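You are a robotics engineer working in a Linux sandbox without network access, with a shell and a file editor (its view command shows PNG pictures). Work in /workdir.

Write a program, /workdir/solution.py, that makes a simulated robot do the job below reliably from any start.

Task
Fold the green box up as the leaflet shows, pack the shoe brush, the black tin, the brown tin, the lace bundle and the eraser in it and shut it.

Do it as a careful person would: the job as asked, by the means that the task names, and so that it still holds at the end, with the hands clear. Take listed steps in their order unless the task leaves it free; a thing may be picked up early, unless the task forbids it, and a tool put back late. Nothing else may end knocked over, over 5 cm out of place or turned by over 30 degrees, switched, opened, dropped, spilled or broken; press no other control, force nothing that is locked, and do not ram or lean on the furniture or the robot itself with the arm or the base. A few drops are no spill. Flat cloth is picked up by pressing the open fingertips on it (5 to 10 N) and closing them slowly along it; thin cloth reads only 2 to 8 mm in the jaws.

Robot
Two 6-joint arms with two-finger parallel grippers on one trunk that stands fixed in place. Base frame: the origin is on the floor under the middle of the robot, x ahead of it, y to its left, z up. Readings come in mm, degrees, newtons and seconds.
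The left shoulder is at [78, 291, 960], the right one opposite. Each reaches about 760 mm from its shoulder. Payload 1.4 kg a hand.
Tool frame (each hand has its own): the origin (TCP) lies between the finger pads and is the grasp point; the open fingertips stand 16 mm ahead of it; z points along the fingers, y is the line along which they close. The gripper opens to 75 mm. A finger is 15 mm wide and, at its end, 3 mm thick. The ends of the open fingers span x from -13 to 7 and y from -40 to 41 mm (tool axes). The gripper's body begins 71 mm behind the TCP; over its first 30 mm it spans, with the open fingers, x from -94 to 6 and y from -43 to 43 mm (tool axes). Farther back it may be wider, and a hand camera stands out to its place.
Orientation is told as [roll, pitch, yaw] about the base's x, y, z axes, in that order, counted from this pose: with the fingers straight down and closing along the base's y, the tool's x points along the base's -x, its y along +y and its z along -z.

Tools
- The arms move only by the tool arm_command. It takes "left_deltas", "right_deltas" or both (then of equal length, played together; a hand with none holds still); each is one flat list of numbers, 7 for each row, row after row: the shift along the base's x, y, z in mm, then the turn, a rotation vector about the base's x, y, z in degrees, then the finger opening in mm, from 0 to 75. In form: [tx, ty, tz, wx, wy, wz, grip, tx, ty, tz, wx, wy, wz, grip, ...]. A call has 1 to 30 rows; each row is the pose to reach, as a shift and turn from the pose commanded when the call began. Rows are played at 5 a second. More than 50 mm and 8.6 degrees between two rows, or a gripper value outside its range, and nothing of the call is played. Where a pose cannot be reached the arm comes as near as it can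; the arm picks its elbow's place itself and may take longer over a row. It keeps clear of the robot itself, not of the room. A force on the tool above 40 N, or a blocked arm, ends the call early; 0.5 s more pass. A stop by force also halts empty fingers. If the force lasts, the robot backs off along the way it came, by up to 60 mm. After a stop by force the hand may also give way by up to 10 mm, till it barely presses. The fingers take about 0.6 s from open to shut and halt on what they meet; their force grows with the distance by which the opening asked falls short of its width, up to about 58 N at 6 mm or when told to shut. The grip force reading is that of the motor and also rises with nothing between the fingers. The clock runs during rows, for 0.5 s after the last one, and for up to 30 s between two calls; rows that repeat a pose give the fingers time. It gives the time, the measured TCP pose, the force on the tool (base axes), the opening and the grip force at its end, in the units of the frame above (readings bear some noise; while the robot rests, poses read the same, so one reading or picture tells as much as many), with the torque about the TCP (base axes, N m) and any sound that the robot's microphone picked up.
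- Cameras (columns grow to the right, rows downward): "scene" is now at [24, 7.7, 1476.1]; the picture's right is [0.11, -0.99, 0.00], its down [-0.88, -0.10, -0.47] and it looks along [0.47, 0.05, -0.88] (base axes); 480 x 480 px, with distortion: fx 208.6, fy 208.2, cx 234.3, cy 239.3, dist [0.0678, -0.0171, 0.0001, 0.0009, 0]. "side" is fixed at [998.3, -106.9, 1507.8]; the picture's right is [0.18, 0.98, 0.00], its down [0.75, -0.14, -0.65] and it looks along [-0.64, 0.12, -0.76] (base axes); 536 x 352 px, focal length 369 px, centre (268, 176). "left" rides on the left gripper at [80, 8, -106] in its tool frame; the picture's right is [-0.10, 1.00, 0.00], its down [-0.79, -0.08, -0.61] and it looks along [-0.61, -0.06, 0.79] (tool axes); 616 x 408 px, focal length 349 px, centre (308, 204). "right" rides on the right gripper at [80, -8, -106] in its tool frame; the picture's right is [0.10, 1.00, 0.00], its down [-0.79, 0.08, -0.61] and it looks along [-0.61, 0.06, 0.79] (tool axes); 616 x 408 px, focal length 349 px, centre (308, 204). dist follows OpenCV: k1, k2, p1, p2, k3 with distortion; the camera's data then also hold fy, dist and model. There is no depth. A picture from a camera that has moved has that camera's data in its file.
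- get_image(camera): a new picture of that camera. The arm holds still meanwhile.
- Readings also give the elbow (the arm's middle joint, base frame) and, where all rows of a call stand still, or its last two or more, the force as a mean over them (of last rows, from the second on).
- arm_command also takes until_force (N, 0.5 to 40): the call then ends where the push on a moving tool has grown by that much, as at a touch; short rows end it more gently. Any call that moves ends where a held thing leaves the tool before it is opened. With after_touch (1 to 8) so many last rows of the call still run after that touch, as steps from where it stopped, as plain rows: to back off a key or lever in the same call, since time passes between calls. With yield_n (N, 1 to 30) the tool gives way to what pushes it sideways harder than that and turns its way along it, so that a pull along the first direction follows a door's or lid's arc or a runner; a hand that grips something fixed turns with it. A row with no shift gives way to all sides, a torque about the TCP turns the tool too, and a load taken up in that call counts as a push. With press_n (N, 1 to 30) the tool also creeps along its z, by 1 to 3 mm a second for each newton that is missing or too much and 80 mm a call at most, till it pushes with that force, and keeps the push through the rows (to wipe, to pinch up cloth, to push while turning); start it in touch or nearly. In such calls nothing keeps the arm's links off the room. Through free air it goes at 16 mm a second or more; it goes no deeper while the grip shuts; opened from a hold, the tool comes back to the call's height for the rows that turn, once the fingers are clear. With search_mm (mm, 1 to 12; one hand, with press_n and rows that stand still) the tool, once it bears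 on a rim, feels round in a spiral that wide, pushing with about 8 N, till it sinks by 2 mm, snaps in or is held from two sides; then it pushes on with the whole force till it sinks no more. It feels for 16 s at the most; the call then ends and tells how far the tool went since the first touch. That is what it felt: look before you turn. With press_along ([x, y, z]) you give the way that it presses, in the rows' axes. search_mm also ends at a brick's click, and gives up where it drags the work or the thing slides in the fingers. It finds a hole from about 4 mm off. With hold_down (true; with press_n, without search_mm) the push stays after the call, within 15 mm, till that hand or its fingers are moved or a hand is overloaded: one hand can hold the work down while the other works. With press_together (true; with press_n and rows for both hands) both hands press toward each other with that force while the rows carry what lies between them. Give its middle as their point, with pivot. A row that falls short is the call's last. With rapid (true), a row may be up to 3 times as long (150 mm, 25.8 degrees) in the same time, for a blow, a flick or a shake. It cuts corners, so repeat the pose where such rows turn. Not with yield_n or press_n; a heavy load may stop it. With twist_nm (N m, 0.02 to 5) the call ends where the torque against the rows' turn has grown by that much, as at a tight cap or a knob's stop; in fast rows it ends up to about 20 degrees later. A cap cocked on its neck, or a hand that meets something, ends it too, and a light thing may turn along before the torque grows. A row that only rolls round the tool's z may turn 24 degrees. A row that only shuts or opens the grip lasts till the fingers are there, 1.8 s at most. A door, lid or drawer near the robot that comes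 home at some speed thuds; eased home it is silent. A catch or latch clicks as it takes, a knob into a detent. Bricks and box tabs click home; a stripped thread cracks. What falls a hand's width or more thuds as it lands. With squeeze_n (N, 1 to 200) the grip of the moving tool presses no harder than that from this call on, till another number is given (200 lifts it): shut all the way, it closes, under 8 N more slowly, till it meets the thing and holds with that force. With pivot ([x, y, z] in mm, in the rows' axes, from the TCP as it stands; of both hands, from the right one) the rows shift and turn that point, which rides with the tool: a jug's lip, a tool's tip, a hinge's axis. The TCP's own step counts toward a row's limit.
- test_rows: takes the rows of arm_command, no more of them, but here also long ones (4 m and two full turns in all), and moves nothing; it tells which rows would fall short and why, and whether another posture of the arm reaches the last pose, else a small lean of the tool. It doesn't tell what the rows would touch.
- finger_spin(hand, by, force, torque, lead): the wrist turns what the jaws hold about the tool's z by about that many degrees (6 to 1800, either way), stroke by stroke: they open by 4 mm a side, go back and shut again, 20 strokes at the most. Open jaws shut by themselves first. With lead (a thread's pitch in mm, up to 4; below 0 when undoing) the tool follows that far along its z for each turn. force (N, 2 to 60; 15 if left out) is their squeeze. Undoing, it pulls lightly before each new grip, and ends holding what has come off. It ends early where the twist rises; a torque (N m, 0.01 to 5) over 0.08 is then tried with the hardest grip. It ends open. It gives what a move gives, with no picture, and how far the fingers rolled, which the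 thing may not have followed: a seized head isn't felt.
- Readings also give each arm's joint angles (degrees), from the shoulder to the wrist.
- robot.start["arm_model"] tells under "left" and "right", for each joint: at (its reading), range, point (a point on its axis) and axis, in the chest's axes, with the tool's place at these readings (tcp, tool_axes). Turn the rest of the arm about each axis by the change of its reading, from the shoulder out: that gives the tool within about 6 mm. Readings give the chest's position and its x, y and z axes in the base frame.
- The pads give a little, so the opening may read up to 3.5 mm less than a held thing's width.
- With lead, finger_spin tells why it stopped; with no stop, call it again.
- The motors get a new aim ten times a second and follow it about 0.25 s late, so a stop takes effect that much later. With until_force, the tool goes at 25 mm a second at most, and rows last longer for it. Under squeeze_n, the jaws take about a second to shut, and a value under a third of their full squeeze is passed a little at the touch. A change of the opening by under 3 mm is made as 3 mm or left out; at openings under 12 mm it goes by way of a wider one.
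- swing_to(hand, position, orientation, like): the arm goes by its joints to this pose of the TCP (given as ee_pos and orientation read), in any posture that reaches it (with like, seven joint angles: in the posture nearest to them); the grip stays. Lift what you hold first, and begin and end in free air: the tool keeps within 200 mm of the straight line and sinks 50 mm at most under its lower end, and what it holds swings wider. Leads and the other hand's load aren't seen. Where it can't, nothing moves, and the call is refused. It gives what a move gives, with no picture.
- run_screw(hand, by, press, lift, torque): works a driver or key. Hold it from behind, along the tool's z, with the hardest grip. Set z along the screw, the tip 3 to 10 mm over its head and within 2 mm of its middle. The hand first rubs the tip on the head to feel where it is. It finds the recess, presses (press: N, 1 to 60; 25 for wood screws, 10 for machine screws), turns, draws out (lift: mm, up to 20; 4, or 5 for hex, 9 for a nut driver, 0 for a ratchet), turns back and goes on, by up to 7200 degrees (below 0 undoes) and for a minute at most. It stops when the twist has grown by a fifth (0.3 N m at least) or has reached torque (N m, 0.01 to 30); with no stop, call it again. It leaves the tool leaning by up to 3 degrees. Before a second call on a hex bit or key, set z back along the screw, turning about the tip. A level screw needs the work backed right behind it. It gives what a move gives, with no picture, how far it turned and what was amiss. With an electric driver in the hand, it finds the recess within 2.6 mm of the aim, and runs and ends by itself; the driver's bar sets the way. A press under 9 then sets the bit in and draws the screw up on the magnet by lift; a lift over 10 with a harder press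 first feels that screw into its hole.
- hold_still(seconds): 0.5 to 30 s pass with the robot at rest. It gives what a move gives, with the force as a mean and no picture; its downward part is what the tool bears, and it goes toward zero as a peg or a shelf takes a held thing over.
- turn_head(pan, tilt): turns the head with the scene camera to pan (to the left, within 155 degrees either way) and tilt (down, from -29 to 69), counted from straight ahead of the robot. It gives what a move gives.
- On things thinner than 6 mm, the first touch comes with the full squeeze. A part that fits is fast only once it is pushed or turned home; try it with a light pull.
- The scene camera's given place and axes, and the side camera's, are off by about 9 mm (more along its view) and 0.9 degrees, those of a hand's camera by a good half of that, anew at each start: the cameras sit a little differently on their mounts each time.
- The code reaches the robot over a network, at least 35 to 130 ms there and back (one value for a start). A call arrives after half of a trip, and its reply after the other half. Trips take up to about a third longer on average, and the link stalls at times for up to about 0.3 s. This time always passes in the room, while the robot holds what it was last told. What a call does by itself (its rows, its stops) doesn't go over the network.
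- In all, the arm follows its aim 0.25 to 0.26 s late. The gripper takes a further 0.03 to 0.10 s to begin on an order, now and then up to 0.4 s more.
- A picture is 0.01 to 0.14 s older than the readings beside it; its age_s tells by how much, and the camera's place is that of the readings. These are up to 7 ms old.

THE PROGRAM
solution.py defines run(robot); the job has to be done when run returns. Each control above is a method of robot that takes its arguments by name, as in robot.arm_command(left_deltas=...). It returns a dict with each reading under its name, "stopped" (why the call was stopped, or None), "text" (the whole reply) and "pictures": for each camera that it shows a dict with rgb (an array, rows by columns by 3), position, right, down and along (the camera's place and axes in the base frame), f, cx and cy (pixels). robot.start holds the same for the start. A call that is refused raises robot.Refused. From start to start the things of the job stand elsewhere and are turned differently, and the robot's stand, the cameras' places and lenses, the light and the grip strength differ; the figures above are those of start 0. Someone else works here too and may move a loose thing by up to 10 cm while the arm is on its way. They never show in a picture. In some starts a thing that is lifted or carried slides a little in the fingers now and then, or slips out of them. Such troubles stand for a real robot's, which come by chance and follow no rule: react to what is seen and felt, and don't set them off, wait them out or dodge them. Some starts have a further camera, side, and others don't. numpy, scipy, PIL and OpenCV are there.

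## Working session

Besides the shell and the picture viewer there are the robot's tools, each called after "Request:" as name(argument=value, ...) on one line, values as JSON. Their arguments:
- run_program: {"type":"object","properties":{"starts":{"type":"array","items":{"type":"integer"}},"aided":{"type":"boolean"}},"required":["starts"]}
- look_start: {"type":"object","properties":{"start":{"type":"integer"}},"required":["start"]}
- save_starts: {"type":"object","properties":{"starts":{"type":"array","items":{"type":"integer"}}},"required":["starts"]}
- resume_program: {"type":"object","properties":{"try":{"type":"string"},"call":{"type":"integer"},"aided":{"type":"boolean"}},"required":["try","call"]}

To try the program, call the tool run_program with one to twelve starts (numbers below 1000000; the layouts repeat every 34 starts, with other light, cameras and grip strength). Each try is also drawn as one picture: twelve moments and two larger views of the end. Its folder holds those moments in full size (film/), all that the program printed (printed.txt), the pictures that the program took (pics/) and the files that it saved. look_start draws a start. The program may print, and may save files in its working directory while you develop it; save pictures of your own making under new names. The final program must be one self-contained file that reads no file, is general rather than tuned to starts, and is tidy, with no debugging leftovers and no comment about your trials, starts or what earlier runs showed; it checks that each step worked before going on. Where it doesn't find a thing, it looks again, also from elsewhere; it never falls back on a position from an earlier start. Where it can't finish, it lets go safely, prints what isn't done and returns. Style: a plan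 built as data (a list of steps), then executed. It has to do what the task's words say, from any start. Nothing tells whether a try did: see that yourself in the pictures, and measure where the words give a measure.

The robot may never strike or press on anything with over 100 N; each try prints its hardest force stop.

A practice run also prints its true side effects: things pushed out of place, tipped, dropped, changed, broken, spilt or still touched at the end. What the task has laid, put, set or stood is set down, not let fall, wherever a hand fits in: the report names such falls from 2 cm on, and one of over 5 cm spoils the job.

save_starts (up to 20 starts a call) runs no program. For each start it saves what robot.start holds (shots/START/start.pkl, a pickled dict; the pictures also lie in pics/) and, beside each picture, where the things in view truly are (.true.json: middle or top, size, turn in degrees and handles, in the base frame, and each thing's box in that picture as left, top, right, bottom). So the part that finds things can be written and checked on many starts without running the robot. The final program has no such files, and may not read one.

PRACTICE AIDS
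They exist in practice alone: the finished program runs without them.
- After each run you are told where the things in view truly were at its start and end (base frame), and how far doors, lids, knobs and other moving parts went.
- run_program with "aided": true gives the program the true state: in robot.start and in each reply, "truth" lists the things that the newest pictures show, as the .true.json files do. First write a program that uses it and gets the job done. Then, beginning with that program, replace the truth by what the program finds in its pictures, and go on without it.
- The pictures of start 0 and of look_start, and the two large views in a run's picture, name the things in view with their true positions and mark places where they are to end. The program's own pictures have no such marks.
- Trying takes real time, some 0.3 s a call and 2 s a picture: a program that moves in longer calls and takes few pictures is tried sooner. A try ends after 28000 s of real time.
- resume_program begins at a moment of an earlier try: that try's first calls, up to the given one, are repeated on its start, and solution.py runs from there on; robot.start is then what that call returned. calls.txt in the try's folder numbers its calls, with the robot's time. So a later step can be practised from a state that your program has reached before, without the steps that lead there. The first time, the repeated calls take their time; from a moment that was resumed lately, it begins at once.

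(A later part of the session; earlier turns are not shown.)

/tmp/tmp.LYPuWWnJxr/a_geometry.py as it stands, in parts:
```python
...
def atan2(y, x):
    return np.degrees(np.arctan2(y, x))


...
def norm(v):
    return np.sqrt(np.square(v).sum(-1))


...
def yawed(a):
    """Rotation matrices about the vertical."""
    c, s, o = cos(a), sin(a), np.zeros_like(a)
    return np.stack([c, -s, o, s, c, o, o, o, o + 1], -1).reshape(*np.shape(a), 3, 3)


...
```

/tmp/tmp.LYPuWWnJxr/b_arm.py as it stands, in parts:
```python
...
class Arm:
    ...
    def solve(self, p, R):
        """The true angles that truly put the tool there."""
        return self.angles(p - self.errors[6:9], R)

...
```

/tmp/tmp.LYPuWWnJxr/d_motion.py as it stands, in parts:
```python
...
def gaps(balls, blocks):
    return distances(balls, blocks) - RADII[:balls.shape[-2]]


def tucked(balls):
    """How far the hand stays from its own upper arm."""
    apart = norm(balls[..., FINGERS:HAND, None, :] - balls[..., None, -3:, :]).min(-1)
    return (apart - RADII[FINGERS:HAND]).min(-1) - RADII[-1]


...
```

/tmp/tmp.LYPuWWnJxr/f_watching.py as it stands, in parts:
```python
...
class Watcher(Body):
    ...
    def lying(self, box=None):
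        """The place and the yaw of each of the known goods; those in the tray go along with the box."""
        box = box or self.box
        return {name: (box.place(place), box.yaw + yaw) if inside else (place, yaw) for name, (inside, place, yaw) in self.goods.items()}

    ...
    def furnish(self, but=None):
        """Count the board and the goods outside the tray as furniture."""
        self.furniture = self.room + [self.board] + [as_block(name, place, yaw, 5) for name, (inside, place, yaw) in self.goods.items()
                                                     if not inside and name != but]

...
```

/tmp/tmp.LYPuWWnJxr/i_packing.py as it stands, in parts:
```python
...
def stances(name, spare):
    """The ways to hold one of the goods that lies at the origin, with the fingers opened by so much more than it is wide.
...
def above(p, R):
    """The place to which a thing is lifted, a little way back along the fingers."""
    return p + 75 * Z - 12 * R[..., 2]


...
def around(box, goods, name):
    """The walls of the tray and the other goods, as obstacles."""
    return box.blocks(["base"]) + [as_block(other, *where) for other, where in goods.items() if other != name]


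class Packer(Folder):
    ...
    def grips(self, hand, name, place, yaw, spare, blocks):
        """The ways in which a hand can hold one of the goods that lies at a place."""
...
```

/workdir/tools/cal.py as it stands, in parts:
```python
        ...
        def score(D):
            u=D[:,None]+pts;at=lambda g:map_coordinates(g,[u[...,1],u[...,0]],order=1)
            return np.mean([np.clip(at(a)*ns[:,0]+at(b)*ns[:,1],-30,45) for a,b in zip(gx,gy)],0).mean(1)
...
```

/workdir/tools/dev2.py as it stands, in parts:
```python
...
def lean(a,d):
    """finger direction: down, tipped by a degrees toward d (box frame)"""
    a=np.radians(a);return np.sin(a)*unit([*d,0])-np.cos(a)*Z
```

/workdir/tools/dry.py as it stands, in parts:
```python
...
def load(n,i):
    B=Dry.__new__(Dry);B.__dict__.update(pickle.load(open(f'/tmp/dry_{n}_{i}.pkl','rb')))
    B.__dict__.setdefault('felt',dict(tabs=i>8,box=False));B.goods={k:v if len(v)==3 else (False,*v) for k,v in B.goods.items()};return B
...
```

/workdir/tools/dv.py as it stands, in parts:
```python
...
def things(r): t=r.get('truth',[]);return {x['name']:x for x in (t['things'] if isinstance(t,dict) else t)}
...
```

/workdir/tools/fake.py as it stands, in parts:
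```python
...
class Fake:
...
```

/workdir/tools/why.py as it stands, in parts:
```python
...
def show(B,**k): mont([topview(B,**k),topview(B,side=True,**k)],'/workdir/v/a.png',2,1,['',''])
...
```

```bash
cd /workdir; cat src/d_motion.py; cat tools/why.py; sleep 100; cat /tmp/dry/{5,0}.txt
```

```text
# ---------------------------------------------------------------- moving

BEAM = (np.array([42, 0, 847.]), np.eye(3), np.array([122, 440, 48.]))   # the robot's own cross beam
MAST = (np.array([-45, 0, 1200.]), np.eye(3), np.array([30, 30, 310.]))
COLUMN = (np.array([0, 0, 700.]), np.eye(3), np.array([85, 85, 100.]))
TABLETOP = (np.array([400, 0, TABLE - 500]), np.eye(3), np.array([900, 900, 500.]))
FINGERS = 2 * len(FINGER_BALLS)
HAND = FINGERS + len(BODY_BALLS)


def distances(points, blocks):
    """The distance from each point to the nearest block."""
    middles, axes, halves = (np.array(part) for part in zip(*blocks))
    middles, axes, found = np.einsum("bi,bij->bj", middles, axes), np.concatenate(axes, 1), []
    for some in np.array_split(points.reshape(-1, 3), points.size // 3000 + 1):
        beyond = np.maximum(abs((some @ axes).reshape(-1, *middles.shape) - middles) - halves, 0)
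        found.append(np.einsum("pbi,pbi->pb", beyond, beyond).min(-1))
    return np.sqrt(np.concatenate(found)).reshape(points.shape[:-1])


def pierces(a, b, blocks):
    """Whether the lines from a to b pass through any of the blocks."""
    met = False
    for middle, axes, half in blocks:
        shares = (half * [[-1], [1]] - ((a - middle) @ axes)[..., None, :]) / (((b - a) @ axes)[..., None, :] + 1e-9)
        met |= np.maximum(shares.min(-2).max(-1), 0) < np.minimum(shares.max(-2).min(-1), 1)
    return met


def gaps(balls, blocks):
    return distances(balls, blocks) - RADII[:balls.shape[-2]]


def tucked(balls):
    """How far the hand stays from its own upper arm."""
    apart = norm(balls[..., FINGERS:HAND, None, :] - balls[..., None, -3:, :]).min(-1)
    return (apart - RADII[FINGERS:HAND]).min(-1) - RADII[-1]


def between(balls, others):
    """The distance from each pose of one arm to the nearest of the other arm's poses."""
    b = others.reshape(-1, 3)
    nearest = [(cdist(part.reshape(-1, 3), b) - np.resize(RADII, len(b))).min(-1).reshape(len(part), len(RADII))
               for part in np.array_split(balls, len(balls) // 100 + 1)]
    return (np.concatenate(nearest) - RADII).min(-1)


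def way(p, R, grip, force=(0, 0, 0), tip=TIP, moment=(0, 0, 0)):
    """A waypoint: the tool's point tip is at p and exerts a force and a moment there."""
    lever = R @ tip
    return p - lever, R, grip, np.r_[force, moment + cross(lever / 1000, np.asarray(force))]


class Hand(Arm):
    """An arm with what it was last told and what it last read."""

    def __init__(self, name, start):
        super().__init__(name, start)
        self.friction = np.array([.2, .5, .5, .45, .35, .3])   # how far a joint stays behind its command
        self.grip, self.wrench, self.heading = start[name + "_grip_width"], np.zeros(6), np.zeros(6)
        self.parked = np.array([15 if name == "left" else -15, -100, 95, 85, 0, 0.])
        self.note(start)
        self.let_be()

    def note(self, reply):
        self.read = self.angles(*tool_pose(reply, self.name))
        self.opening = reply[self.name + "_grip_width"]

    def let_be(self):
        """Take the pose that is read as the one commanded."""
        self.command = self.read
        self.stay()

    def stay(self):
        """Take the pose that the arm has got to as the one that it is meant to have."""
        self.target, self.wrench, self.heading = self.actual(), np.zeros(6), np.zeros(6)

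    def actual(self):
        """The true angles now."""
        load = self.command - self.read
        load = (load - np.clip(load, -self.friction, self.friction)) / SOFTNESS
        return self.read + self.misreading(self.read) - FLEX * load

    def at(self, tip=TIP):
        p, R = self.pose(self.actual())
        return p + R @ tip

    def posture(self, waypoint):
        """The angles and the opening at a waypoint."""
        return self.solve(*waypoint[:2]), waypoint[2]

    def lag(self):
        """How far the TCP stays behind where it is meant to be."""
        return self.pose(self.target)[0] - self.pose(self.actual())[0]

    def line(self, waypoints, step=30, turn=6.):
        """The rows (angles, opening, wrench) that lead straight through the waypoints."""
        rows, (p0, R0), grip0, wrench0 = [], self.pose(self.target), self.grip, self.wrench
        for p, R, grip, wrench in waypoints:
            w = rotvec(R @ R0.T)
            n = int(max(norm(p - p0) / step, norm(w) / turn, norm((wrench - wrench0)[:3]) / 3.1) + 1)
            t = np.arange(1, n + 1)[:, None] / n
            rows += zip(self.solve(p0 + (p - p0) * t, rot(w * t) @ R0), grip0 + (grip - grip0) * t[:, 0],
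                        wrench0 + (wrench - wrench0) * t)
            p0, R0, grip0, wrench0 = p, R, grip, wrench
        if min(self.room(row[0]) for row in rows) < -1:
            raise Trouble(f"the {self.name} hand cannot reach that")
        return rows

    def commands(self, rows):
        """The angles to command for these rows, with the joints' give and friction allowed for."""
        out = []
        for a, self.grip, self.wrench in rows:
            self.heading = np.clip(self.heading + (a - self.target) / .15, -1, 1)
            self.target = a
            aim = self.aim(a, self.torques(a, self.wrench)) + self.friction * self.heading
            out.append(np.r_[np.clip(aim, self.low + .3, self.high - .3), self.grip])
        return out


class Body:
    """Both arms, and the way to the robot."""

    def __init__(self, robot):
        self.robot, self.reply = robot, robot.start
        self.hands = self.left, self.right = Hand("left", robot.start), Hand("right", robot.start)
        self.furniture, self.box = [BEAM, MAST], None
        self.carrying, self.clicks = False, 0

    def other(self, hand):
        return self.right if hand is self.left else self.left

    def take_in(self, reply):
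        self.reply = reply
        self.clicks += sum(line.count("click") for line in reply["text"].split("\n") if line.startswith("heard"))
        for hand in self.hands:
            hand.note(reply)

    def wait(self, seconds):
        self.take_in(self.robot.hold_still(seconds=seconds))

    def play(self, tracks, **options):
        """Play rows for one hand or both. Card that comes and goes between open fingers is no reason to stop."""
        count = max(map(len, tracks.values()))
        commands = np.array([h.commands(tracks[h] + tracks[h][-1:] * (count - len(tracks[h]))) if h in tracks
                             else [np.r_[h.command, h.grip]] * count for h in self.hands])
        while commands.size:
            commands = np.concatenate([[[np.r_[h.command, c[0, 6]]] for h, c in zip(self.hands, commands)], commands], 1)
            poses = [h.chain(c[:, :6])[:2] for h, c in zip(self.hands, commands)]
            sizes = np.max([np.maximum(norm(np.diff(p, axis=0)) / 46, norm(rotvec(R[1:] @ R[:-1].swapaxes(1, 2))) / 8)
                            for p, R in poses], 0)
            times = np.concatenate([[0]] + [i + np.linspace(0, 1, int(size) + 2)[1:] for i, size in enumerate(sizes)])
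            commands = interp1d(range(commands.shape[1]), commands, axis=1)(times)
            deltas = {}
            for hand, c in zip(self.hands, commands[:, :31]):
                p, R = hand.chain(c[:, :6])[:2]
                deltas[hand.name + "_deltas"] = np.c_[p - p[0], rotvec(R @ R[0].T), np.clip(c[:, 6], 0, 75)][1:].ravel().tolist()
                hand.command = c[-1, :6]
            self.take_in(self.robot.arm_command(**deltas, **options))
            stopped = self.reply["stopped"] or ""
            short = [line for line in self.reply["text"].split("\n") if "out of reach" in line and any(
                float(mm) > 12 or float(degrees) > 7 for mm, degrees in re.findall(r"short by ([\d.]+) mm and ([\d.]+)", line))]
            if "left the tool" in stopped and not self.carrying and not short:
                for hand in self.hands:
                    hand.command = hand.read
                row = re.search(r"row (\d+)", stopped)
                commands = commands[:, min(int(row[1]) if row else 30, 30, len(times) - 1):]
            elif stopped or short:
                for hand in self.hands:
                    hand.let_be() if stopped or any(line.startswith(hand.name) for line in short) else hand.stay()
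                raise Trouble(f"a move was cut short: {stopped or short[0]}")
            else:
                commands = commands[:, 31:]

    def move(self, ways, step=30, turn=6., rest=1, **options):
        """Move one hand or both straight through their waypoints."""
        tracks = {hand: hand.line(waypoints, step, turn) for hand, waypoints in ways.items()}
        self.play({hand: rows + rows[-1:] * rest for hand, rows in tracks.items()}, **options)

    def grasp(self, hand, grip, **options):
        self.play({hand: [(hand.target, grip, hand.wrench)] * 5}, **options)

    def clearance(self, hand, a, grip, blocks, others=None):
        """How far an arm in these postures stays from the furniture, the table, the blocks and the other arm."""
        balls = hand.balls(a, grip)
        free = np.minimum(gaps(balls, self.furniture + [TABLETOP] + blocks).min(-1), tucked(balls) - 10)
        return free if others is None else np.minimum(free, between(balls, others) - 10)

    def route(self, hand, start, goal, width, blocks, others):
        """The postures on the shortest of many detours that keeps clear of everything, if there is one."""
        weights = np.array([1, 1, 1, .8, .7, .6])

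        def raised(a, height):
            p, R = hand.pose(a)
            return hand.solve(p + height * Z, R)

        def through(stops):
            legs = [np.linspace(a, b, int(abs((b - a) * weights).max() / 3) + 2)[1:] for a, b in zip(stops, stops[1:])]
            return np.concatenate(legs)

        def routes():
            yield [start, goal]
            random = np.random.default_rng(0)
            ups, downs = ([raised(a, height) for height in (0, 40, 90, 160, 240)] for a in (start, goal))
            ups, downs = ([a for a in these if hand.room(a) > 0] or these[:1] for these in (ups, downs))
            detours = (start + goal) / 2 + random.normal(size=(160, 6)) * [35, 25, 25, 20, 20, 20] - [0, 15, 0, 0, 0, 0]
            found = [[start, a, b, goal] for a, b in itertools.product(ups, downs)]
            found += [[start, random.choice(ups[:3]), a, random.choice(downs[:3]), goal] for a in detours if hand.room(a) > 0]
            yield from sorted(found, key=lambda stops: abs(np.diff(stops, axis=0) * weights).max(1).sum())

        ends = self.clearance(hand, np.array([start, goal]), width, blocks, others)
        best, best_margin = None, -99
        for stops in routes() if between(hand.balls(goal, width)[None], others)[0] > 0 else ():
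            path = through(stops)
            gone = np.arange(1, len(path) + 1)
            wanted = np.minimum(np.minimum(ends[0] + 3 * gone - 4, ends[1] + 3 * gone[::-1] - 4), 30)
            free = self.clearance(hand, path, width, blocks, others)
            margin = (free - wanted).min()
            if margin > best_margin and (free > np.minimum(wanted, 8) - 4).all():
                best, best_margin = list(path[:-1][1::2]) + [goal, goal], margin
            if margin >= 0:
                break
        return best

    def follow(self, hand, path, grip):
        if abs(path[-1] - hand.target).max() > .1 or grip != hand.grip:
            self.play({hand: [(a, grip, np.zeros(6)) for a in path]})
            if (abs(hand.command - hand.read) > hand.friction + .4).any():
                hand.command = hand.read + .6 * hand.friction * hand.heading
                self.play({hand: [(path[-1], grip, np.zeros(6))] * 2})

    def travel(self, goals, blocks=None, parking=True):
        """Bring one hand or both through free air, each to its posture and opening; if need be, hands are parked first."""
        blocks = (self.box.blocks() if self.box else []) if blocks is None else blocks
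        parks, known = {hand: (hand.parked, hand.grip) for hand in self.hands}, {}
        for parked, order in itertools.product([(), *zip(self.hands), self.hands, self.hands[::-1]] if parking else [()],
                                               itertools.permutations(goals)):
            now, legs = {hand: (hand.target, hand.opening) for hand in self.hands}, []
            for hand, (goal, grip) in [(hand, parks[hand]) for hand in parked] + [(hand, goals[hand]) for hand in order]:
                other, (start, opening) = self.other(hand), now[hand]
                key = hand, *start, *goal, *now[other][0]
                if key not in known:
                    known[key] = self.route(hand, start, goal, max(grip, opening), blocks, other.balls(*now[other]))
                if known[key] is None:
                    break
                now[hand], legs = (goal, grip), legs + [(hand, known[key], grip)]
            else:
                for leg in legs:
                    self.follow(*leg)
                return
        raise Trouble("the hands find no clear way")
from dry import *
from mont import mont
from PIL import Image
def explain(B,moves,place,spots=None,press=0,n=4,hands=None):
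    pl=np.array([place],float);rows=[]
    for m in moves:
        for h in hands or B.hands:
            p,R,g,w=m.elsewhere(pl);a=h.solve(p,R)[0];w=w[0]
            if h.room(a).min()<-130 or np.isnan(a).any(): continue
            aim=h.aim(a,h.torques(a,w));bl=h.balls(a,g);ba=h.aimed_balls(aim,g)
            c=dict(room=3*h.room(a).min(),raim=3*h.room(aim).min(),slack=3*h.slack(a,aim).min()+8,baim=gaps(ba,[BEAM]).min()+3,give=(65-5*abs(aim-h.aim(a))[...,3]).min(),table=(bl[...,2]-RADII)[...,HAND:].min()-TABLE-10,beam=gaps(bl,[BEAM]).min()-5,furn=gaps(bl,B.furniture[1:]).min()-5,tuck=tucked(bl).min()-15,fit=m.fit)
            rows.append((min(c.values())-m.cost,h,m,c,bl,ba,p[0],w,a))
    for sc,h,m,c,bl,ba,p,w,a in sorted(rows,key=lambda r:-r[0])[:n]:
        J=np.minimum(a-h.low,h.high-a).min(0).argmin()+1
        print(h.name[0],[x if not isinstance(x,tuple) else [float(y) for y in x] for x in m.arguments if not isinstance(x,list) and np.ndim(x)<2],round(sc),' '.join(f'{k}={v:.0f}' for k,v in c.items() if v<30),f'J{J}','ball',np.argmin(gaps(bl,B.furniture).min(0)),end=' ')
        if spots is not None and sc>-10:
            k=sum(m.kept<m.held);f=w[:k,:3]*[1,1,0];bx=[Box(*place,b.folds) for b in m.keys[4]][:k]
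            room,balls,spot,turn=B.holds(B.other(h),spots,-press*Z-.7*f[norm(f).argmax()],bx[::-2])
            if not len(room): print('no holds');continue
            tw=75-100*abs(np.cross((p[:k]-bx[0].place(spot)[:,None])/1000,f)[...,2]+w[:k,5]).max(1)
            d=[between(balls[:,j],t[:k])-10 for j,t in enumerate((bl,ba,ba))];al=np.min([room,tw,*d],0);i=al.argmax()
            print('holds',len(room),spot[i][:2],'room',round(room[i]),'twist',round(tw[i]),'apart',[round(x[i]) for x in d],end='')
        print()
def topview(B,boxes=(),k=2.,balls=(),side=False):
    im=np.full((int(800/k),int(1200/k),3),255,np.uint8)
    P=(lambda p:np.c_[(650-p[:,1])/k,(1400-p[:,2])/k].astype(np.int32)) if side else (lambda p:np.c_[(650-p[:,1])/k,(780-p[:,0])/k].astype(np.int32))
    for m,A,h in B.furniture+[COLUMN]:
        c=m+(np.array(list(itertools.product((-1,1),repeat=3)))*h)@A.T;cv2.polylines(im,[cv2.convexHull(P(c))],True,(150,150,150))
    c,ax=B.table;cv2.polylines(im,[P(c+np.c_[TABLE_OUTLINE,np.zeros(6)]@ax.T)],False,(0,0,255))
    for b,col in zip([B.box]+list(boxes),[(0,160,0),(255,0,0),(0,0,0),(200,0,200)]*5):
        for name,p in PANELS.items(): cv2.polylines(im,[P(b.on(name,p[3]))],True,col)
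    for bs,col in zip([h.balls(h.target,h.grip) for h in B.hands]+list(balls),[(255,120,0),(0,150,255),(255,0,255),(120,120,0)]*5):
        for b,r in zip(P(bs),RADII): cv2.circle(im,tuple(b.tolist()),int(r/k),col)
    return Image.fromarray(im)
def show(B,**k): mont([topview(B,**k),topview(B,side=True,**k)],'/workdir/v/a.png',2,1,['',''])
def fail(n,i):
    import traceback
    B=load(n,i);st=PLAN[i];B.out=[]
    try:
        for k in range(3):
            if not done(B,st,0): st.action(B,st.thing);B.look(st.goal,st.loose)
    except Trouble as e:
        tb=e.__traceback__;fr=[]
        while tb: fr.append(tb.tb_frame);tb=tb.tb_next
        print(B.out,e,'<'.join(f'{f.f_code.co_name}:{f.f_lineno}' for f in fr[:0:-1]));return B,[f.f_locals for f in fr[::-1]]
    print(B.out);return B,None
def everywhere(B,ms,spots,press,n=1500,top=25):
    rng=np.random.default_rng(1);P=rng.uniform([100,-300,-180],[620,480,180],(n*12,3));P=P[B.space([B.box],P)>7][:n];out=[]
    sp=3*B.space(ms[0].boxes[::6],P)
    for h in B.hands:
        S=np.minimum(np.max([B.rate(h,m,P)[0] for m in ms],0),sp)
        for i in np.argsort(-S)[:top]:
            if S[i]>3: r=B.choose(ms,P[i],spots,press,[h]);out.append((round(min(r[0],S[i])),round(S[i]),h.name[0],P[i].round().tolist(),r[2] and re.sub(r"np.\w+\((.*?)\)|'",r'\1',r[2].name)[:80]))
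    print(len(P),'places')
    for o in sorted(out,key=lambda o:-o[0])[:7]: print(*o)
5) 0: >-39,-21,-6 l30 | 1: l22 | 2: >59,44,8 l20 l30 | 3: r15 | 4: >-97,-66,-31 l30 r27 | 5: >72,32,26 l30 r28 | 6: l18 | 7: >3,58,4 l30 r19 | 8: r18 | 9: >109,-100,6 l26 l17 | 10: >-25,-11,-2 r30 l22 (30)| 11: l20 | 0) 0: l30 | 1: l29 | 2: l18 | 3: r16 | 4: >-25,-141,-13 l30 r30 | 5: >6,-9,2 l30 r30 | 6: l28 | 7: r25 | 8: >56,141,16 l30 r23 | 9: >92,-79,13 l30 r28 | 10: l28 | 11: l22 | 12: l20 >-29,-32,7 r30 l18 | 13: l18 | 14: >19,-46,28 r30 r26 | 15: l18/42 | 16: l24/35 | 17: r4/58 | 18: r21/14 | 19: r13/20 | 20: >-50,67,-60 l30 l24 | cpu 70 rows 3546 MB 255
```

```bash
cd /workdir; sleep 45; cat /tmp/dry/{5,16,7}.txt
```

```text
5) 0: >-39,-21,-6 l30 | 1: l22 | 2: >59,44,8 l20 l30 | 3: r15 | 4: >-97,-66,-31 l30 r27 | 5: >72,32,26 l30 r28 | 6: l18 | 7: >3,58,4 l30 r19 | 8: r18 | 9: >109,-100,6 l26 l17 | 10: >-25,-11,-2 r30 l22 (30)| 11: l20 | 12: >-5,61,-103 r30 l22 r20 >12,-7,-37 l23 r18 | 13: >-23,0,-30 l30 r20 >40,-20,-16 l30 r18 | 14: >39,59,48 l22 r26 | 15: r14/7 | 16: r5/56 | 17: r33/28 | 18: r21/10 | 19: r15/29 | 20: >31,-21,-88 l22 l23 | cpu 144 rows 4254 MB 309
16) 0: >-85,-71,-27 l30 | 1: l29 | 2: >34,-2,6 l30 l30 | 3: r16 | 4: >-13,-13,11 l30 l19 l19 | 5: r29 | 6: l18 | 7: >-17,10,-26 l30 r28 | 8: >3,-1,22 l30 r20 | 9: >109,-3,9 l30 r18 | 10: >15,-14,-6 l30 l13 | 11: >-89,22,67 l30 r20 | 12: r15 >31,1,-24 l30 r18 | 7) 0: l30 | 1: l25 | 2: >38,1,11 l30 l30 | 3: r16 | 4: l14 l27 | 5: r29 | 6: l19 | 7: >13,63,10 r30 r23 | 
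```

```bash
cd /workdir; sleep 50; cat /tmp/dry/{16,7}.txt; sed -n 1,200p src/f_watching.py
```

```text
16) 0: >-85,-71,-27 l30 | 1: l29 | 2: >34,-2,6 l30 l30 | 3: r16 | 4: >-13,-13,11 l30 l19 l19 | 5: r29 | 6: l18 | 7: >-17,10,-26 l30 r28 | 8: >3,-1,22 l30 r20 | 9: >109,-3,9 l30 r18 | 10: >15,-14,-6 l30 l13 | 11: >-89,22,67 l30 r20 | 12: r15 >31,1,-24 l30 r18 | 13: >-12,-6,-23 l30 r20 >-14,0,-3 l30 r18 | 14: >40,4,22 l30 r26 | 15: l16/37 | 16: ! to pack the black tin ! to pack the black tin FAIL the hands find no room to pack the black tin [353. 126. 200.] cpu 128 rows 3445 MB 310
7) 0: l30 | 1: l25 | 2: >38,1,11 l30 l30 | 3: r16 | 4: l14 l27 | 5: r29 | 6: l19 | 7: >13,63,10 r30 r23 | 8: >-21,-74,3 l30 r20 | 9: >136,11,0 l30 r23 | 10: l17 | 11: >-162,-4,90 l27 r21 | 12: r20 >-18,-8,-19 l30 r18 | 13: >-4,-2,-13 l30 r20 r10 | 14: >12,-39,19 l30 r26 | 15: r6/10 | 16: l29/35 | 17: r24/35 | # ---------------------------------------------------------------- looking

BOARD = 9.0   # the thickness of the board on which the goods lie
LOST = .5     # a fit that finds a smaller share of the box's edges than this is not believed
PALM = np.array(list(itertools.product((-94, 6), (-45, 45), (-69, -100))), float)
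# What stands around the work, from corner to corner in the table's axes: cloths, socks, shelf board, lasts and post.
SURROUNDINGS = np.array([[(-1200, 400, 0), (-745, 680, 52)], [(-240, 395, 0), (85, 660, 10)], [(25, -800, 220), (450, 200, 295)],
                         [(105, -800, 295), (450, 0, 380)], [(20, 160, -100), (65, 215, 900)]], float)


def shown(hand, a, points, blocks=()):
    """The share of these points that a hand's camera would show in each posture, past its fingers, the beam and the blocks."""
    eyes, axes = hand.camera(a, hand.errors)
    local = (points - eyes[:, None]) @ axes
    right, down = np.moveaxis(local[..., :2] / np.maximum(local[..., 2:], 1), -1, 0)
    framed = (abs(right) < .82) & (down > -.55) & (down < np.where(abs(right) < .2, .25, -.08))
    return (framed & ~pierces(eyes[:, None], points, [BEAM, *blocks])).mean(1)


class Watcher(Body):
    """Finds out where things are, and how the arms and cameras are off."""

    def __init__(self, robot):
        super().__init__(robot)
        self.head = np.zeros(3), np.eye(3)   # how the scene camera truly sits on its mount
        self.random = np.random.default_rng(0)
        self.goods, self.board = {}, None    # for each of the goods: if it is in the tray, its place and its yaw
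        self.woods = {name: [wood_samples(data["rgb"])] for name, data in robot.start["pictures"].items()}

    def picture(self, name):
        data = self.robot.get_image(camera=name)["pictures"][name]
        (eye, axes), balls = camera_pose(data), {hand.name: hand.balls(hand.actual(), hand.opening) for hand in self.hands}
        self.woods[name] = (self.woods[name] + [wood_samples(data["rgb"])])[:8]
        white = np.median(np.concatenate(self.woods[name] + [np.full((1, 3), 4.9, np.float32)]), 0)
        if name == "scene":
            picture = Picture(data, eye + axes @ self.head[0], axes @ self.head[1], white, np.concatenate(list(balls.values())))
            picture.given, picture.doubt = (eye, axes), np.repeat([1.5, .1], 3)
            return picture
        hand = getattr(self, name)
        R = axes @ hand.mount[1].T
        hand.read = hand.angles(eye - R @ hand.mount[0], R)
        (eye, axes), (p, R) = hand.camera(hand.read, hand.errors), hand.pose(hand.read + hand.misreading(hand.read))
        balls[name][:HAND] = eye - 999 * axes[:, 2]
        parts = [p + points @ R.T for points in (*np.split(fingers(hand.opening), 2), PALM)]
        picture = Picture(data, eye, axes, white, np.concatenate(list(balls.values())), parts)
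        picture.read = hand.read
        return picture

    def views(self, hand, targets, distances, margin):
        """The postures, clear of everything, in which a hand's camera looks at one of these points."""
        sight = PRESSES @ hand.mount[1] @ unit([0, -.25, 1])
        offsets = -apply(PRESSES, hand.mount[0]) - np.array(distances)[:, None, None] * sight
        p = (np.array(targets)[:, None, None] + offsets).reshape(-1, 3)
        turn = np.arange(len(p)) % len(PRESSES)
        a, other = hand.solve(p, PRESSES[turn]), self.other(hand)
        a = a[(hand.room(a) > 10) & (sight[turn, 2] < -.55)]
        return a[self.clearance(hand, a, 75., self.box.blocks(), other.balls(other.actual(), other.opening)[None]) > margin]

    def stand_back(self):
        self.travel({hand: (np.r_[azimuth, hand.parked[1:]], 75) for hand, azimuth in zip(self.hands, (45, -25))})

    def find_box(self):
        """Find the flat blank and what stands around it, with the head turned if need be."""
        self.stand_back()
        pan, tilt = self.robot.start["head pan, tilt"]
        for turn in (0, 20, -20, 45):
            if turn:
                self.robot.turn_head(pan=pan + turn, tilt=tilt)
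            picture = self.picture("scene")
            if boxes := find_blank(picture):
                self.box, pictures = boxes[0], []
                self.note_furniture(picture)
                for hand in self.hands:
                    self.lookout(hand, np.concatenate([box.rim()[::4] for box in boxes]))
                    pictures.append(self.picture(hand.name))
                self.box = max(boxes, key=lambda box: sum(locate(copy.copy(picture), box) for picture in pictures))
                return picture
        raise Trouble("the blank is nowhere to be seen")

    def note_furniture(self, picture):
        rating, corner, axes = find_table(picture, self.box.origin)
        foot, turn = find_leaflet(picture, corner, axes)
        leaning_back = turn @ rot(-27 * X)
        self.table, self.head_place = (corner, axes), picture.eye
        self.room = [BEAM, MAST, (foot + leaning_back @ [0, 58, 148], leaning_back, np.array([212, 60, 150.]))]
        self.room += [(corner + axes @ (low + high) / 2, axes, (high - low) / 2) for low, high in SURROUNDINGS]
        self.furniture = self.room

    def inland(self, points):
        """How far points lie within the table's near edge and its right end."""
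        corner, axes = self.table
        along, back, _ = np.moveaxis((points - corner) @ axes, -1, 0)
        return np.minimum(np.minimum(back, -along), np.minimum(along + 1000, 715 - back))

    def study(self, hand, count=9):
        """Pictures of the blank from postures that differ as much as possible, each located on the blank."""
        box = self.box
        self.stand_back()
        a = self.views(hand, box.place([(u, v, 0) for u in (-90, 0, 90) for v in (-130, 0, 130)]), (280, 340, 400), 55)
        share = shown(hand, a, box.place(MARKS[MARK_CUT][::8]))
        a = a[share.argsort()[-max(len(a) // 2, 60):]]
        chosen = [hand.target]
        while len(chosen) <= min(count, len(a)):
            chosen.append(a[cdist(a * [1, 1, 1, .8, .8, .6], np.array(chosen) * [1, 1, 1, .8, .8, .6]).min(1).argmax()])
        pictures, chosen = [], chosen[1:]
        while chosen:
            goal = chosen.pop(cdist(chosen, [hand.target]).argmin())
            with contextlib.suppress(Trouble):
                self.travel({hand: (goal, 75)})
                picture = self.picture(hand.name)
                if locate(picture, box) > .6:
                    pictures.append(picture)
        return pictures

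    def lookout(self, hand, points, variety=0., blocks=()):
        """Bring a hand to a near posture from which its camera shows most of these points past the blocks."""
        middle = points.mean(0)
        a = self.views(hand, [middle], (300, 370, 440), 45)
        aside = norm(cross(hand.chain(a)[0] - middle, unit(self.head_place - middle)))
        costs = abs((a - hand.target) * [1, 1, 1, .8, .7, .6]).max(1, initial=0) / 100 + .7 * ramp(aside, 200, 80)
        costs += variety * self.random.normal(size=len(a)) - (6 if blocks else 2.5) * shown(hand, a, points, blocks)
        for goal in a[costs.argsort()[:3]]:
            with contextlib.suppress(Trouble):
                return self.travel({hand: (goal, 75)}, parking=False)

    def see(self, sought=(), loose=(), step=32, earlier=()):
        """Fit the box to a new picture from each camera; gives the share of its edges found, the folds' doubts and the pictures.

        Panels that are sought may stand at any angle, loose ones most likely near the one expected.
        """
        pictures = [*map(self.picture, ("left", "right", "scene")), *earlier]
        names = [name for name in PANELS if name in (*sought, *loose)]
        starts = [self.box, place_roughly(self.box, pictures, sought, step)]
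        best = refine(starts, pictures, names, self.box)
        if best[0] < LOST + .12:   # it may have been turned, about the middle of its outline
            middle = self.box.rim().mean(0)
            starts = [Box(*(middle + yawed(turn) @ (self.box.origin - middle))[:2], self.box.yaw + turn, self.box.folds) for turn in range(0, 360, 30)]
            starts = [place_roughly(place_roughly(box, pictures, (), 64), pictures, names) for box in starts]
            best = max(best, refine(starts, pictures, names, self.box), key=lambda found: found[0])
        share, box, doubts, pictures = best
        if share > LOST:
            beyond = max(box.folds["back"] - 90, 0)   # the back wall cannot pass its ears
            self.box = box.folded({"back": box.folds["back"] - beyond, "lid": box.folds["lid"] + beyond})
        return share, doubts, pictures

    def look(self, sought=(), loose=()):
        """Find out where the box is and how these panels stand; what is unclear or surprising is looked at from elsewhere too."""
        expected, more, earlier = self.box.folds, [], []
        for variety in (0, .3, .6):
            points = np.concatenate([self.box.rim()[::5]] + [self.box.on(name, PANELS[name][3]) for name in (*sought, *sought, *loose)])
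            for hand in self.hands:
                self.lookout(hand, points, variety)
            self.box = self.box.folded(expected)
            share, doubts, pictures = self.see([*sought, *more], loose, 64 if variety else 32, earlier)
            unclear = [name for name in sought if doubts[name] > 4]
            surprised = any(abs(self.box.folds[name] - expected[name]) > 25 for name in PANELS)
            if share > LOST and not unclear and (variety or not surprised):
                return
            earlier, more = (pictures[:2], []) if share > LOST else ([], list(PANELS)[1:] if variety else [])
        if share <= LOST:
            raise Trouble("the box is not seen clearly")
        self.box = self.box.folded({name: expected[name] for name in unclear if doubts[name] > 8})

    def glance(self):
        """With the hands at the box, make sure that it is still where it was."""
        before = self.box
        if self.see()[0] <= LOST or norm((self.box.where - before.where) * [1, 1, 3]) > 14:
            raise Trouble("the box has been moved")

    def in_tray(self, points):
        return (abs((points - self.box.origin) @ self.box.R)[..., :2] < PANELS["base"][3][2, :2]).all(-1)

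    def lying(self, box=None):
        """The place and the yaw of each of the known goods; those in the tray go along with the box."""
        box = box or self.box
        return {name: (box.place(place), box.yaw + yaw) if inside else (place, yaw) for name, (inside, place, yaw) in self.goods.items()}

    def note_good(self, name, place, yaw):
        box = self.box
        self.goods[name] = (True, (place - box.origin) @ box.R, yaw - box.yaw) if self.in_tray(place) else (False, place, yaw)

    def support(self, point):
        """The height of what lies under a point: the tray's base, the board or the table."""
        if self.in_tray(point):
            return TABLE + CARD
        return TABLE + BOARD * (not self.board or distances(point * [1, 1, 0] + TABLE * Z, [self.board]) < 1)

    def bare(self, points):
        """Whether a thing could lie at these points: in the tray, or on the table and clear of what stands around."""
        return self.in_tray(points) | (self.inland(points) > 25) & (distances(points, self.room[2:]) > 25)

    def spot(self, picture, name, near, size, least=.4, share=.9):
        """Note where one of the goods lies, if a picture shows it around a point, and that share of it at least."""
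        rating, place, yaw = find_good(picture, name, near, size, self.bare)
        ray = place + np.mean(GOODS[name][2:]) * Z - picture.eye
        place = place + ray * (self.support(place) - place[2]) / ray[2]
        found = rating > least and picture.shows(outline(name, place, yaw) + GOODS[name][2] * Z, self.box.blocks()) > share
        if found:   # on wood, a thing's flank and shadow make it seem nearer
            self.note_good(name, place + 5 * unit(ray * [1, 1, 0]) * (not self.in_tray(place)), yaw)
        return found
```

```bash
cd /workdir; cat > tools/t.py <<'E'
from why import *
B=load(16,16)
print({k:(v[0],np.round(v[1]),round(v[2])) for k,v in B.goods.items()}); print(B.box.where, B.arrangement)
B.furnish()
for name in GOODS:
  for h in B.hands:
    g=B.grips(h,name,*B.lying()[name],18,around(B.box,B.lying(),name))
    g2=B.grips(h,name,*B.lying()[name],18,[TABLETOP])
    print(name,h.name,len(g.score),g.score.max(initial=0).round(1),len(g2.score),g2.score.max(initial=0).round(1), sorted(set(g2.lean)))
show(B)
E
./py tools/t.py; sed -n 200,260p src/f_watching.py
```

```text
{'shoe brush': (True, array([-23., -36.,   3.]), 0), 'black tin': (False, array([670.,  88., 749.]), -47), 'brown tin': (False, array([732.,  22., 749.]), -47), 'lace bundle': (False, array([532., -50., 749.]), -47), 'eraser': (False, array([ 599., -121.,  749.]), 43)}
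[352.7 126.1 200.3] {'shoe brush': array([-23, -36,   0]), 'black tin': array([-54,  33,   0]), 'brown tin': array([11, 33,  0]), 'lace bundle': array([66, 38, 90]), 'eraser': array([ 64, -36,  90])}
shoe brush left 90 27.4 251 17.8 [np.float64(-14.0), np.float64(-7.0), np.float64(0.0), np.float64(7.0), np.float64(14.0), np.float64(21.0), np.float64(28.0), np.float64(35.0), np.float64(42.0), np.float64(49.0), np.float64(53.0), np.float64(56.0), np.float64(58.0)]
shoe brush right 43 26.6 114 16.9 [np.float64(7.0), np.float64(14.0), np.float64(21.0), np.float64(28.0), np.float64(35.0), np.float64(42.0), np.float64(49.0), np.float64(53.0), np.float64(56.0), np.float64(58.0)]
black tin left 0 0.0 0 0.0 []
black tin right 0 0.0 0 0.0 []
brown tin left 0 0.0 0 0.0 []
brown tin right 0 0.0 0 0.0 []
lace bundle left 0 0.0 176 28.2 [np.float64(21.0), np.float64(28.0), np.float64(35.0), np.float64(42.0), np.float64(49.0), np.float64(53.0), np.float64(56.0), np.float64(58.0)]
lace bundle right 2 1.7 208 24.1 [np.float64(-14.0), np.float64(-7.0), np.float64(0.0), np.float64(7.0), np.float64(14.0), np.float64(21.0), np.float64(28.0), np.float64(35.0), np.float64(42.0), np.float64(49.0), np.float64(53.0), np.float64(56.0), np.float64(58.0)]
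eraser left 0 0.0 30 22.5 [np.float64(49.0), np.float64(53.0), np.float64(56.0), np.float64(58.0)]
eraser right 71 28.2 102 28.2 [np.float64(-14.0), np.float64(-7.0), np.float64(21.0), np.float64(28.0), np.float64(35.0), np.float64(42.0), np.float64(49.0), np.float64(53.0), np.float64(56.0), np.float64(58.0)]
        return found

    def review(self, hand, names, variety=0.):
        """Look with a hand's camera at the places of these goods; gives those that are not seen near them."""
        points = np.concatenate([outline(name, *self.lying()[name])[::2] + 10 * Z for name in names])
        self.lookout(hand, points, variety, self.box.blocks())
        picture = self.picture(hand.name)
        return [name for name in names if not self.spot(picture, name, self.lying()[name][0], 40, .3)]

    def find_goods(self, names):
        """Look for goods where they were, then all over the table, with a hand's camera at one likely place after another."""
        unseen = [name for name in names if name in self.goods]
        for variety, hand in itertools.product((0, .5), sorted(self.hands, key=lambda hand: norm(hand.at() - self.box.origin))):
            unseen = unseen and self.review(hand, unseen, variety)
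        hidden = [name for name in unseen if self.goods[name][0]]   # these stay in the tray unless they are plainly elsewhere
        names = unseen + [name for name in names if name not in self.goods]
        if not names:
            return
        self.goods = {name: where for name, where in self.goods.items() if name not in names or name in hidden}
        (corner, axes), scene = self.table, self.picture("scene")
        hints = [find_good(scene, name, corner + axes @ [-400, 250, 5], 520, self.bare)[1] for name in names]
        places = [self.board[0]] if self.board else []
        places += [np.median(hints, 0), self.box.origin] + [corner + axes @ [along, 200, 5] for along in (-170, -400, -700)]
        for count, (variety, middle, hand) in enumerate(itertools.product((0, .5), places, (self.right, self.left))):
            self.lookout(hand, grid(middle + 15 * Z, 110, 55).reshape(-1, 3), variety, self.box.blocks())
            picture = self.picture(hand.name)
            names = [name for name in names if not self.spot(picture, name, middle, 190, .5 if name in hidden else .4)]
            if set(names) <= set(hidden if count > 4 else ()):
                return
        raise Trouble(f"the {names[0]} is nowhere to be seen")

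    def furnish(self, but=None):
        """Count the board and the goods outside the tray as furniture."""
        self.furniture = self.room + [self.board] + [as_block(name, place, yaw, 5) for name, (inside, place, yaw) in self.goods.items()
                                                     if not inside and name != but]

    def find_board(self):
        """The board lies under the goods, and the brush lies across it."""
        self.find_goods(list(GOODS))
        middle, axes = np.mean([place for place, _ in self.lying().values()], 0), yawed(self.lying()["shoe brush"][1])
        self.board = np.r_[middle[:2], TABLE + BOARD / 2], axes, np.array([96, 151, BOARD / 2])
        self.furnish()
```

View /workdir/v/a.png

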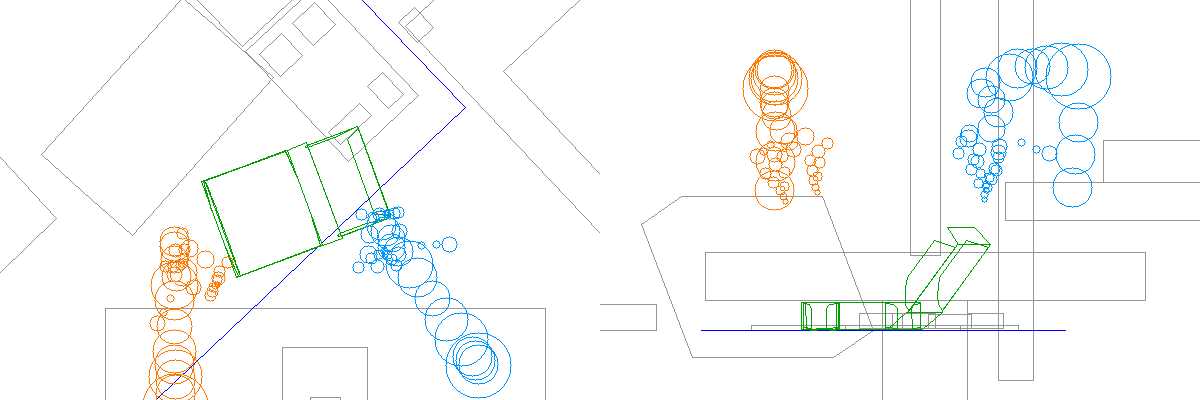

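```bash
cd /workdir; cat > tools/t.py <<'E'
from why import *
B=load(16,16)
B.furnish()
print(B.T['black tin']['centre'],B.T['brown tin']['centre'], [k for k in B.T])
for name in ('black tin','brown tin'):
  place,yaw=B.lying()[name]
  for hand in B.hands:
    (score, held, offset, lean, tilt, R, middle, over), opening, points = stances(name, 18)
    R, middle = yawed(yaw) @ R, place + middle @ yawed(yaw).T
    p = middle + over[:, None] * Z - R @ GRIP
    a = hand.solve(np.array([p, above(p, R), p + 15 * Z - 55 * R[..., 2]]), R)
    room=3*hand.room(a)
    balls = hand.balls(np.nan_to_num(a), opening)
    c=dict(s=score,r0=room[0],r1=room[1],r2=room[2],room=gaps(balls,B.room).min((0,2))-5,tuck=tucked(balls).min(0)-15,board=2*gaps(balls,[B.board,TABLETOP])[...,FINGERS:].min((0,2))+4)
    tot=np.min(list(c.values()),0)
    for i in np.argsort(-tot)[:4]:
        print(name,hand.name,'lean',lean[i],'off',offset[i],'over',over[i].round(1),'az',round(atan2(R[i,1,2],R[i,0,2])),{k:round(v[i]) for k,v in c.items()}, a[0,i].round())
for n in range(34):
    r=Fake(n);T=things(r.start)
    print(n,[ (k[:5],[round(norm(np.array(T[k]['centre'][:2])-[78,s*291])) for s in (1,-1)]) for k in ('black tin','brown tin')])
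E
./py tools/t.py; sed -n 1,140p src/b_arm.py | grep -n "def room" -A12
```

```text
[670.0, 88.0, 759.0] [732.0, 22.0, 759.0] ['green box', 'shoe brush', 'green box inside', 'black tin', 'brown tin', 'lace bundle', 'eraser', 'green box left side', 'green box front wall', 'green box back wall', 'green box left front ear', 'green box left back ear', 'green box wall top', 'green box right side', 'green box inner wall', 'green box right front ear']
black tin left lean 56.0 off 0.0 over 19.0 az 13 {'s': 27, 'r0': 93, 'r1': 97, 'r2': 141, 'room': -13, 'tuck': 280, 'board': 31} [-26. -21.  46.  16.  31. -24.]
black tin left lean 58.0 off 0.0 over 18.9 az 13 {'s': 27, 'r0': 101, 'r1': 107, 'r2': 149, 'room': -13, 'tuck': 279, 'board': 20} [-26. -22.  49.  12.  32. -23.]
black tin left lean 56.0 off -7.0 over 19.0 az 23 {'s': 27, 'r0': 65, 'r1': 64, 'r2': 107, 'room': -13, 'tuck': 281, 'board': 16} [-28. -17.  37.  27.  40. -34.]
black tin left lean 58.0 off -7.0 over 18.9 az 23 {'s': 27, 'r0': 74, 'r1': 76, 'r2': 115, 'room': -13, 'tuck': 281, 'board': 5} [-28. -18.  40.  23.  41. -33.]
black tin right lean 58.0 off -7.0 over 18.9 az 33 {'s': 27, 'r0': -10, 'r1': 24, 'r2': 107, 'room': -9, 'tuck': 294, 'board': 2} [32. -3. 12. 23.  1. -0.]
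black tin right lean 58.0 off -7.0 over 18.9 az 23 {'s': 27, 'r0': -35, 'r1': 14, 'r2': 101, 'room': -13, 'tuck': 295, 'board': 5} [ 34.   1.   3.  28. -10.   6.]
black tin right lean 14.0 off 0.0 over 12.3 az -57 {'s': 30, 'r0': -297, 'r1': -297, 'r2': -297, 'room': 20, 'tuck': 317, 'board': 330} [ 32.  nan  nan  nan -14.  89.]
black tin right lean 21.0 off 0.0 over 13.0 az -57 {'s': 30, 'r0': -297, 'r1': -297, 'r2': -297, 'room': 20, 'tuck': 317, 'board': 330} [ 34.  nan  nan  nan -21.  91.]
brown tin left lean -14.0 off 0.0 over 11.2 az 133 {'s': 30, 'r0': -297, 'r1': -297, 'r2': -297, 'room': 20, 'tuck': 317, 'board': 157} [-25.  nan  nan  nan   5.  22.]
brown tin left lean -7.0 off 0.0 over 10.9 az 133 {'s': 30, 'r0': -297, 'r1': -297, 'r2': -297, 'room': 20, 'tuck': 317, 'board': 159} [-24.  nan  nan  nan   3.  22.]
brown tin left lean 0.0 off 0.0 over 10.5 az 0 {'s': 30, 'r0': -297, 'r1': -297, 'r2': -297, 'room': 20, 'tuck': 317, 'board': 161} [-24.  nan  nan  nan   0.  23.]
brown tin left lean 7.0 off 0.0 over 11.5 az -47 {'s': 30, 'r0': -297, 'r1': -297, 'r2': -297, 'room': 20, 'tuck': 317, 'board': 161} [-23.  nan  nan  nan  -3.  24.]
brown tin right lean -14.0 off 0.0 over 11.2 az 133 {'s': 30, 'r0': -297, 'r1': -297, 'r2': -297, 'room': 20, 'tuck': 317, 'board': 288} [20. nan nan nan 13. 66.]
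brown tin right lean -7.0 off 0.0 over 10.9 az 133 {'s': 30, 'r0': -297, 'r1': -297, 'r2': -297, 'room': 20, 'tuck': 317, 'board': 297} [21. nan nan nan  6. 68.]
brown tin right lean 0.0 off 0.0 over 10.5 az 0 {'s': 30, 'r0': -297, 'r1': -297, 'r2': -297, 'room': 20, 'tuck': 317, 'board': 305} [23. nan nan nan  0. 70.]
brown tin right lean 7.0 off 0.0 over 11.5 az -47 {'s': 30, 'r0': -297, 'r1': -297, 'r2': -297, 'room': 20, 'tuck': 317, 'board': 311} [24. nan nan nan -7. 71.]
0 [('black', [607, 653]), ('brown', [696, 695])]
1 [('black', [617, 640]), ('brown', [702, 669])]
2 [('black', [619, 630]), ('brown', [703, 657])]
3 [('black', [606, 680]), ('brown', [690, 706])]
4 [('black', [665, 658]), ('brown', [752, 695])]
5 [('black', [532, 538]), ('brown', [620, 565])]
6 [('black', [552, 626]), ('brown', [621, 615])]
7 [('black', [593, 580]), ('brown', [676, 600])]
8 [('black', [574, 458]), ('brown', [485, 424])]
9 [('black', [553, 643]), ('brown', [636, 663])]
10 [('black', [586, 596]), ('brown', [673, 626])]
11 [('black', [618, 688]), ('brown', [691, 693])]
12 [('black', [654, 595]), ('brown', [741, 630])]
13 [('black', [575, 592]), ('brown', [665, 634])]
14 [('black', [864, 506]), ('brown', [925, 515])]
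15 [('black', [538, 674]), ('brown', [623, 698])]
16 [('black', [626, 703]), ('brown', [707, 725])]
17 [('black', [691, 638]), ('brown', [772, 660])]
18 [('black', [730, 497]), ('brown', [644, 429])]
19 [('black', [604, 689]), ('brown', [691, 726])]
20 [('black', [584, 585]), ('brown', [673, 625])]
21 [('black', [640, 649]), ('brown', [718, 662])]
22 [('black', [593, 678]), ('brown', [677, 703])]
23 [('black', [625, 672]), ('brown', [697, 673])]
24 [('black', [561, 465]), ('brown', [472, 451])]
25 [('black', [627, 569]), ('brown', [718, 616])]
26 [('black', [662, 442]), ('brown', [572, 400])]
27 [('black', [559, 708]), ('brown', [641, 730])]
28 [('black', [608, 685]), ('brown', [684, 695])]
29 [('black', [508, 640]), ('brown', [593, 660])]
30 [('black', [601, 570]), ('brown', [685, 593])]
31 [('black', [594, 635]), ('brown', [680, 663])]
32 [('black', [582, 656]), ('brown', [667, 682])]
33 [('black', [588, 579]), ('brown', [677, 617])]
```

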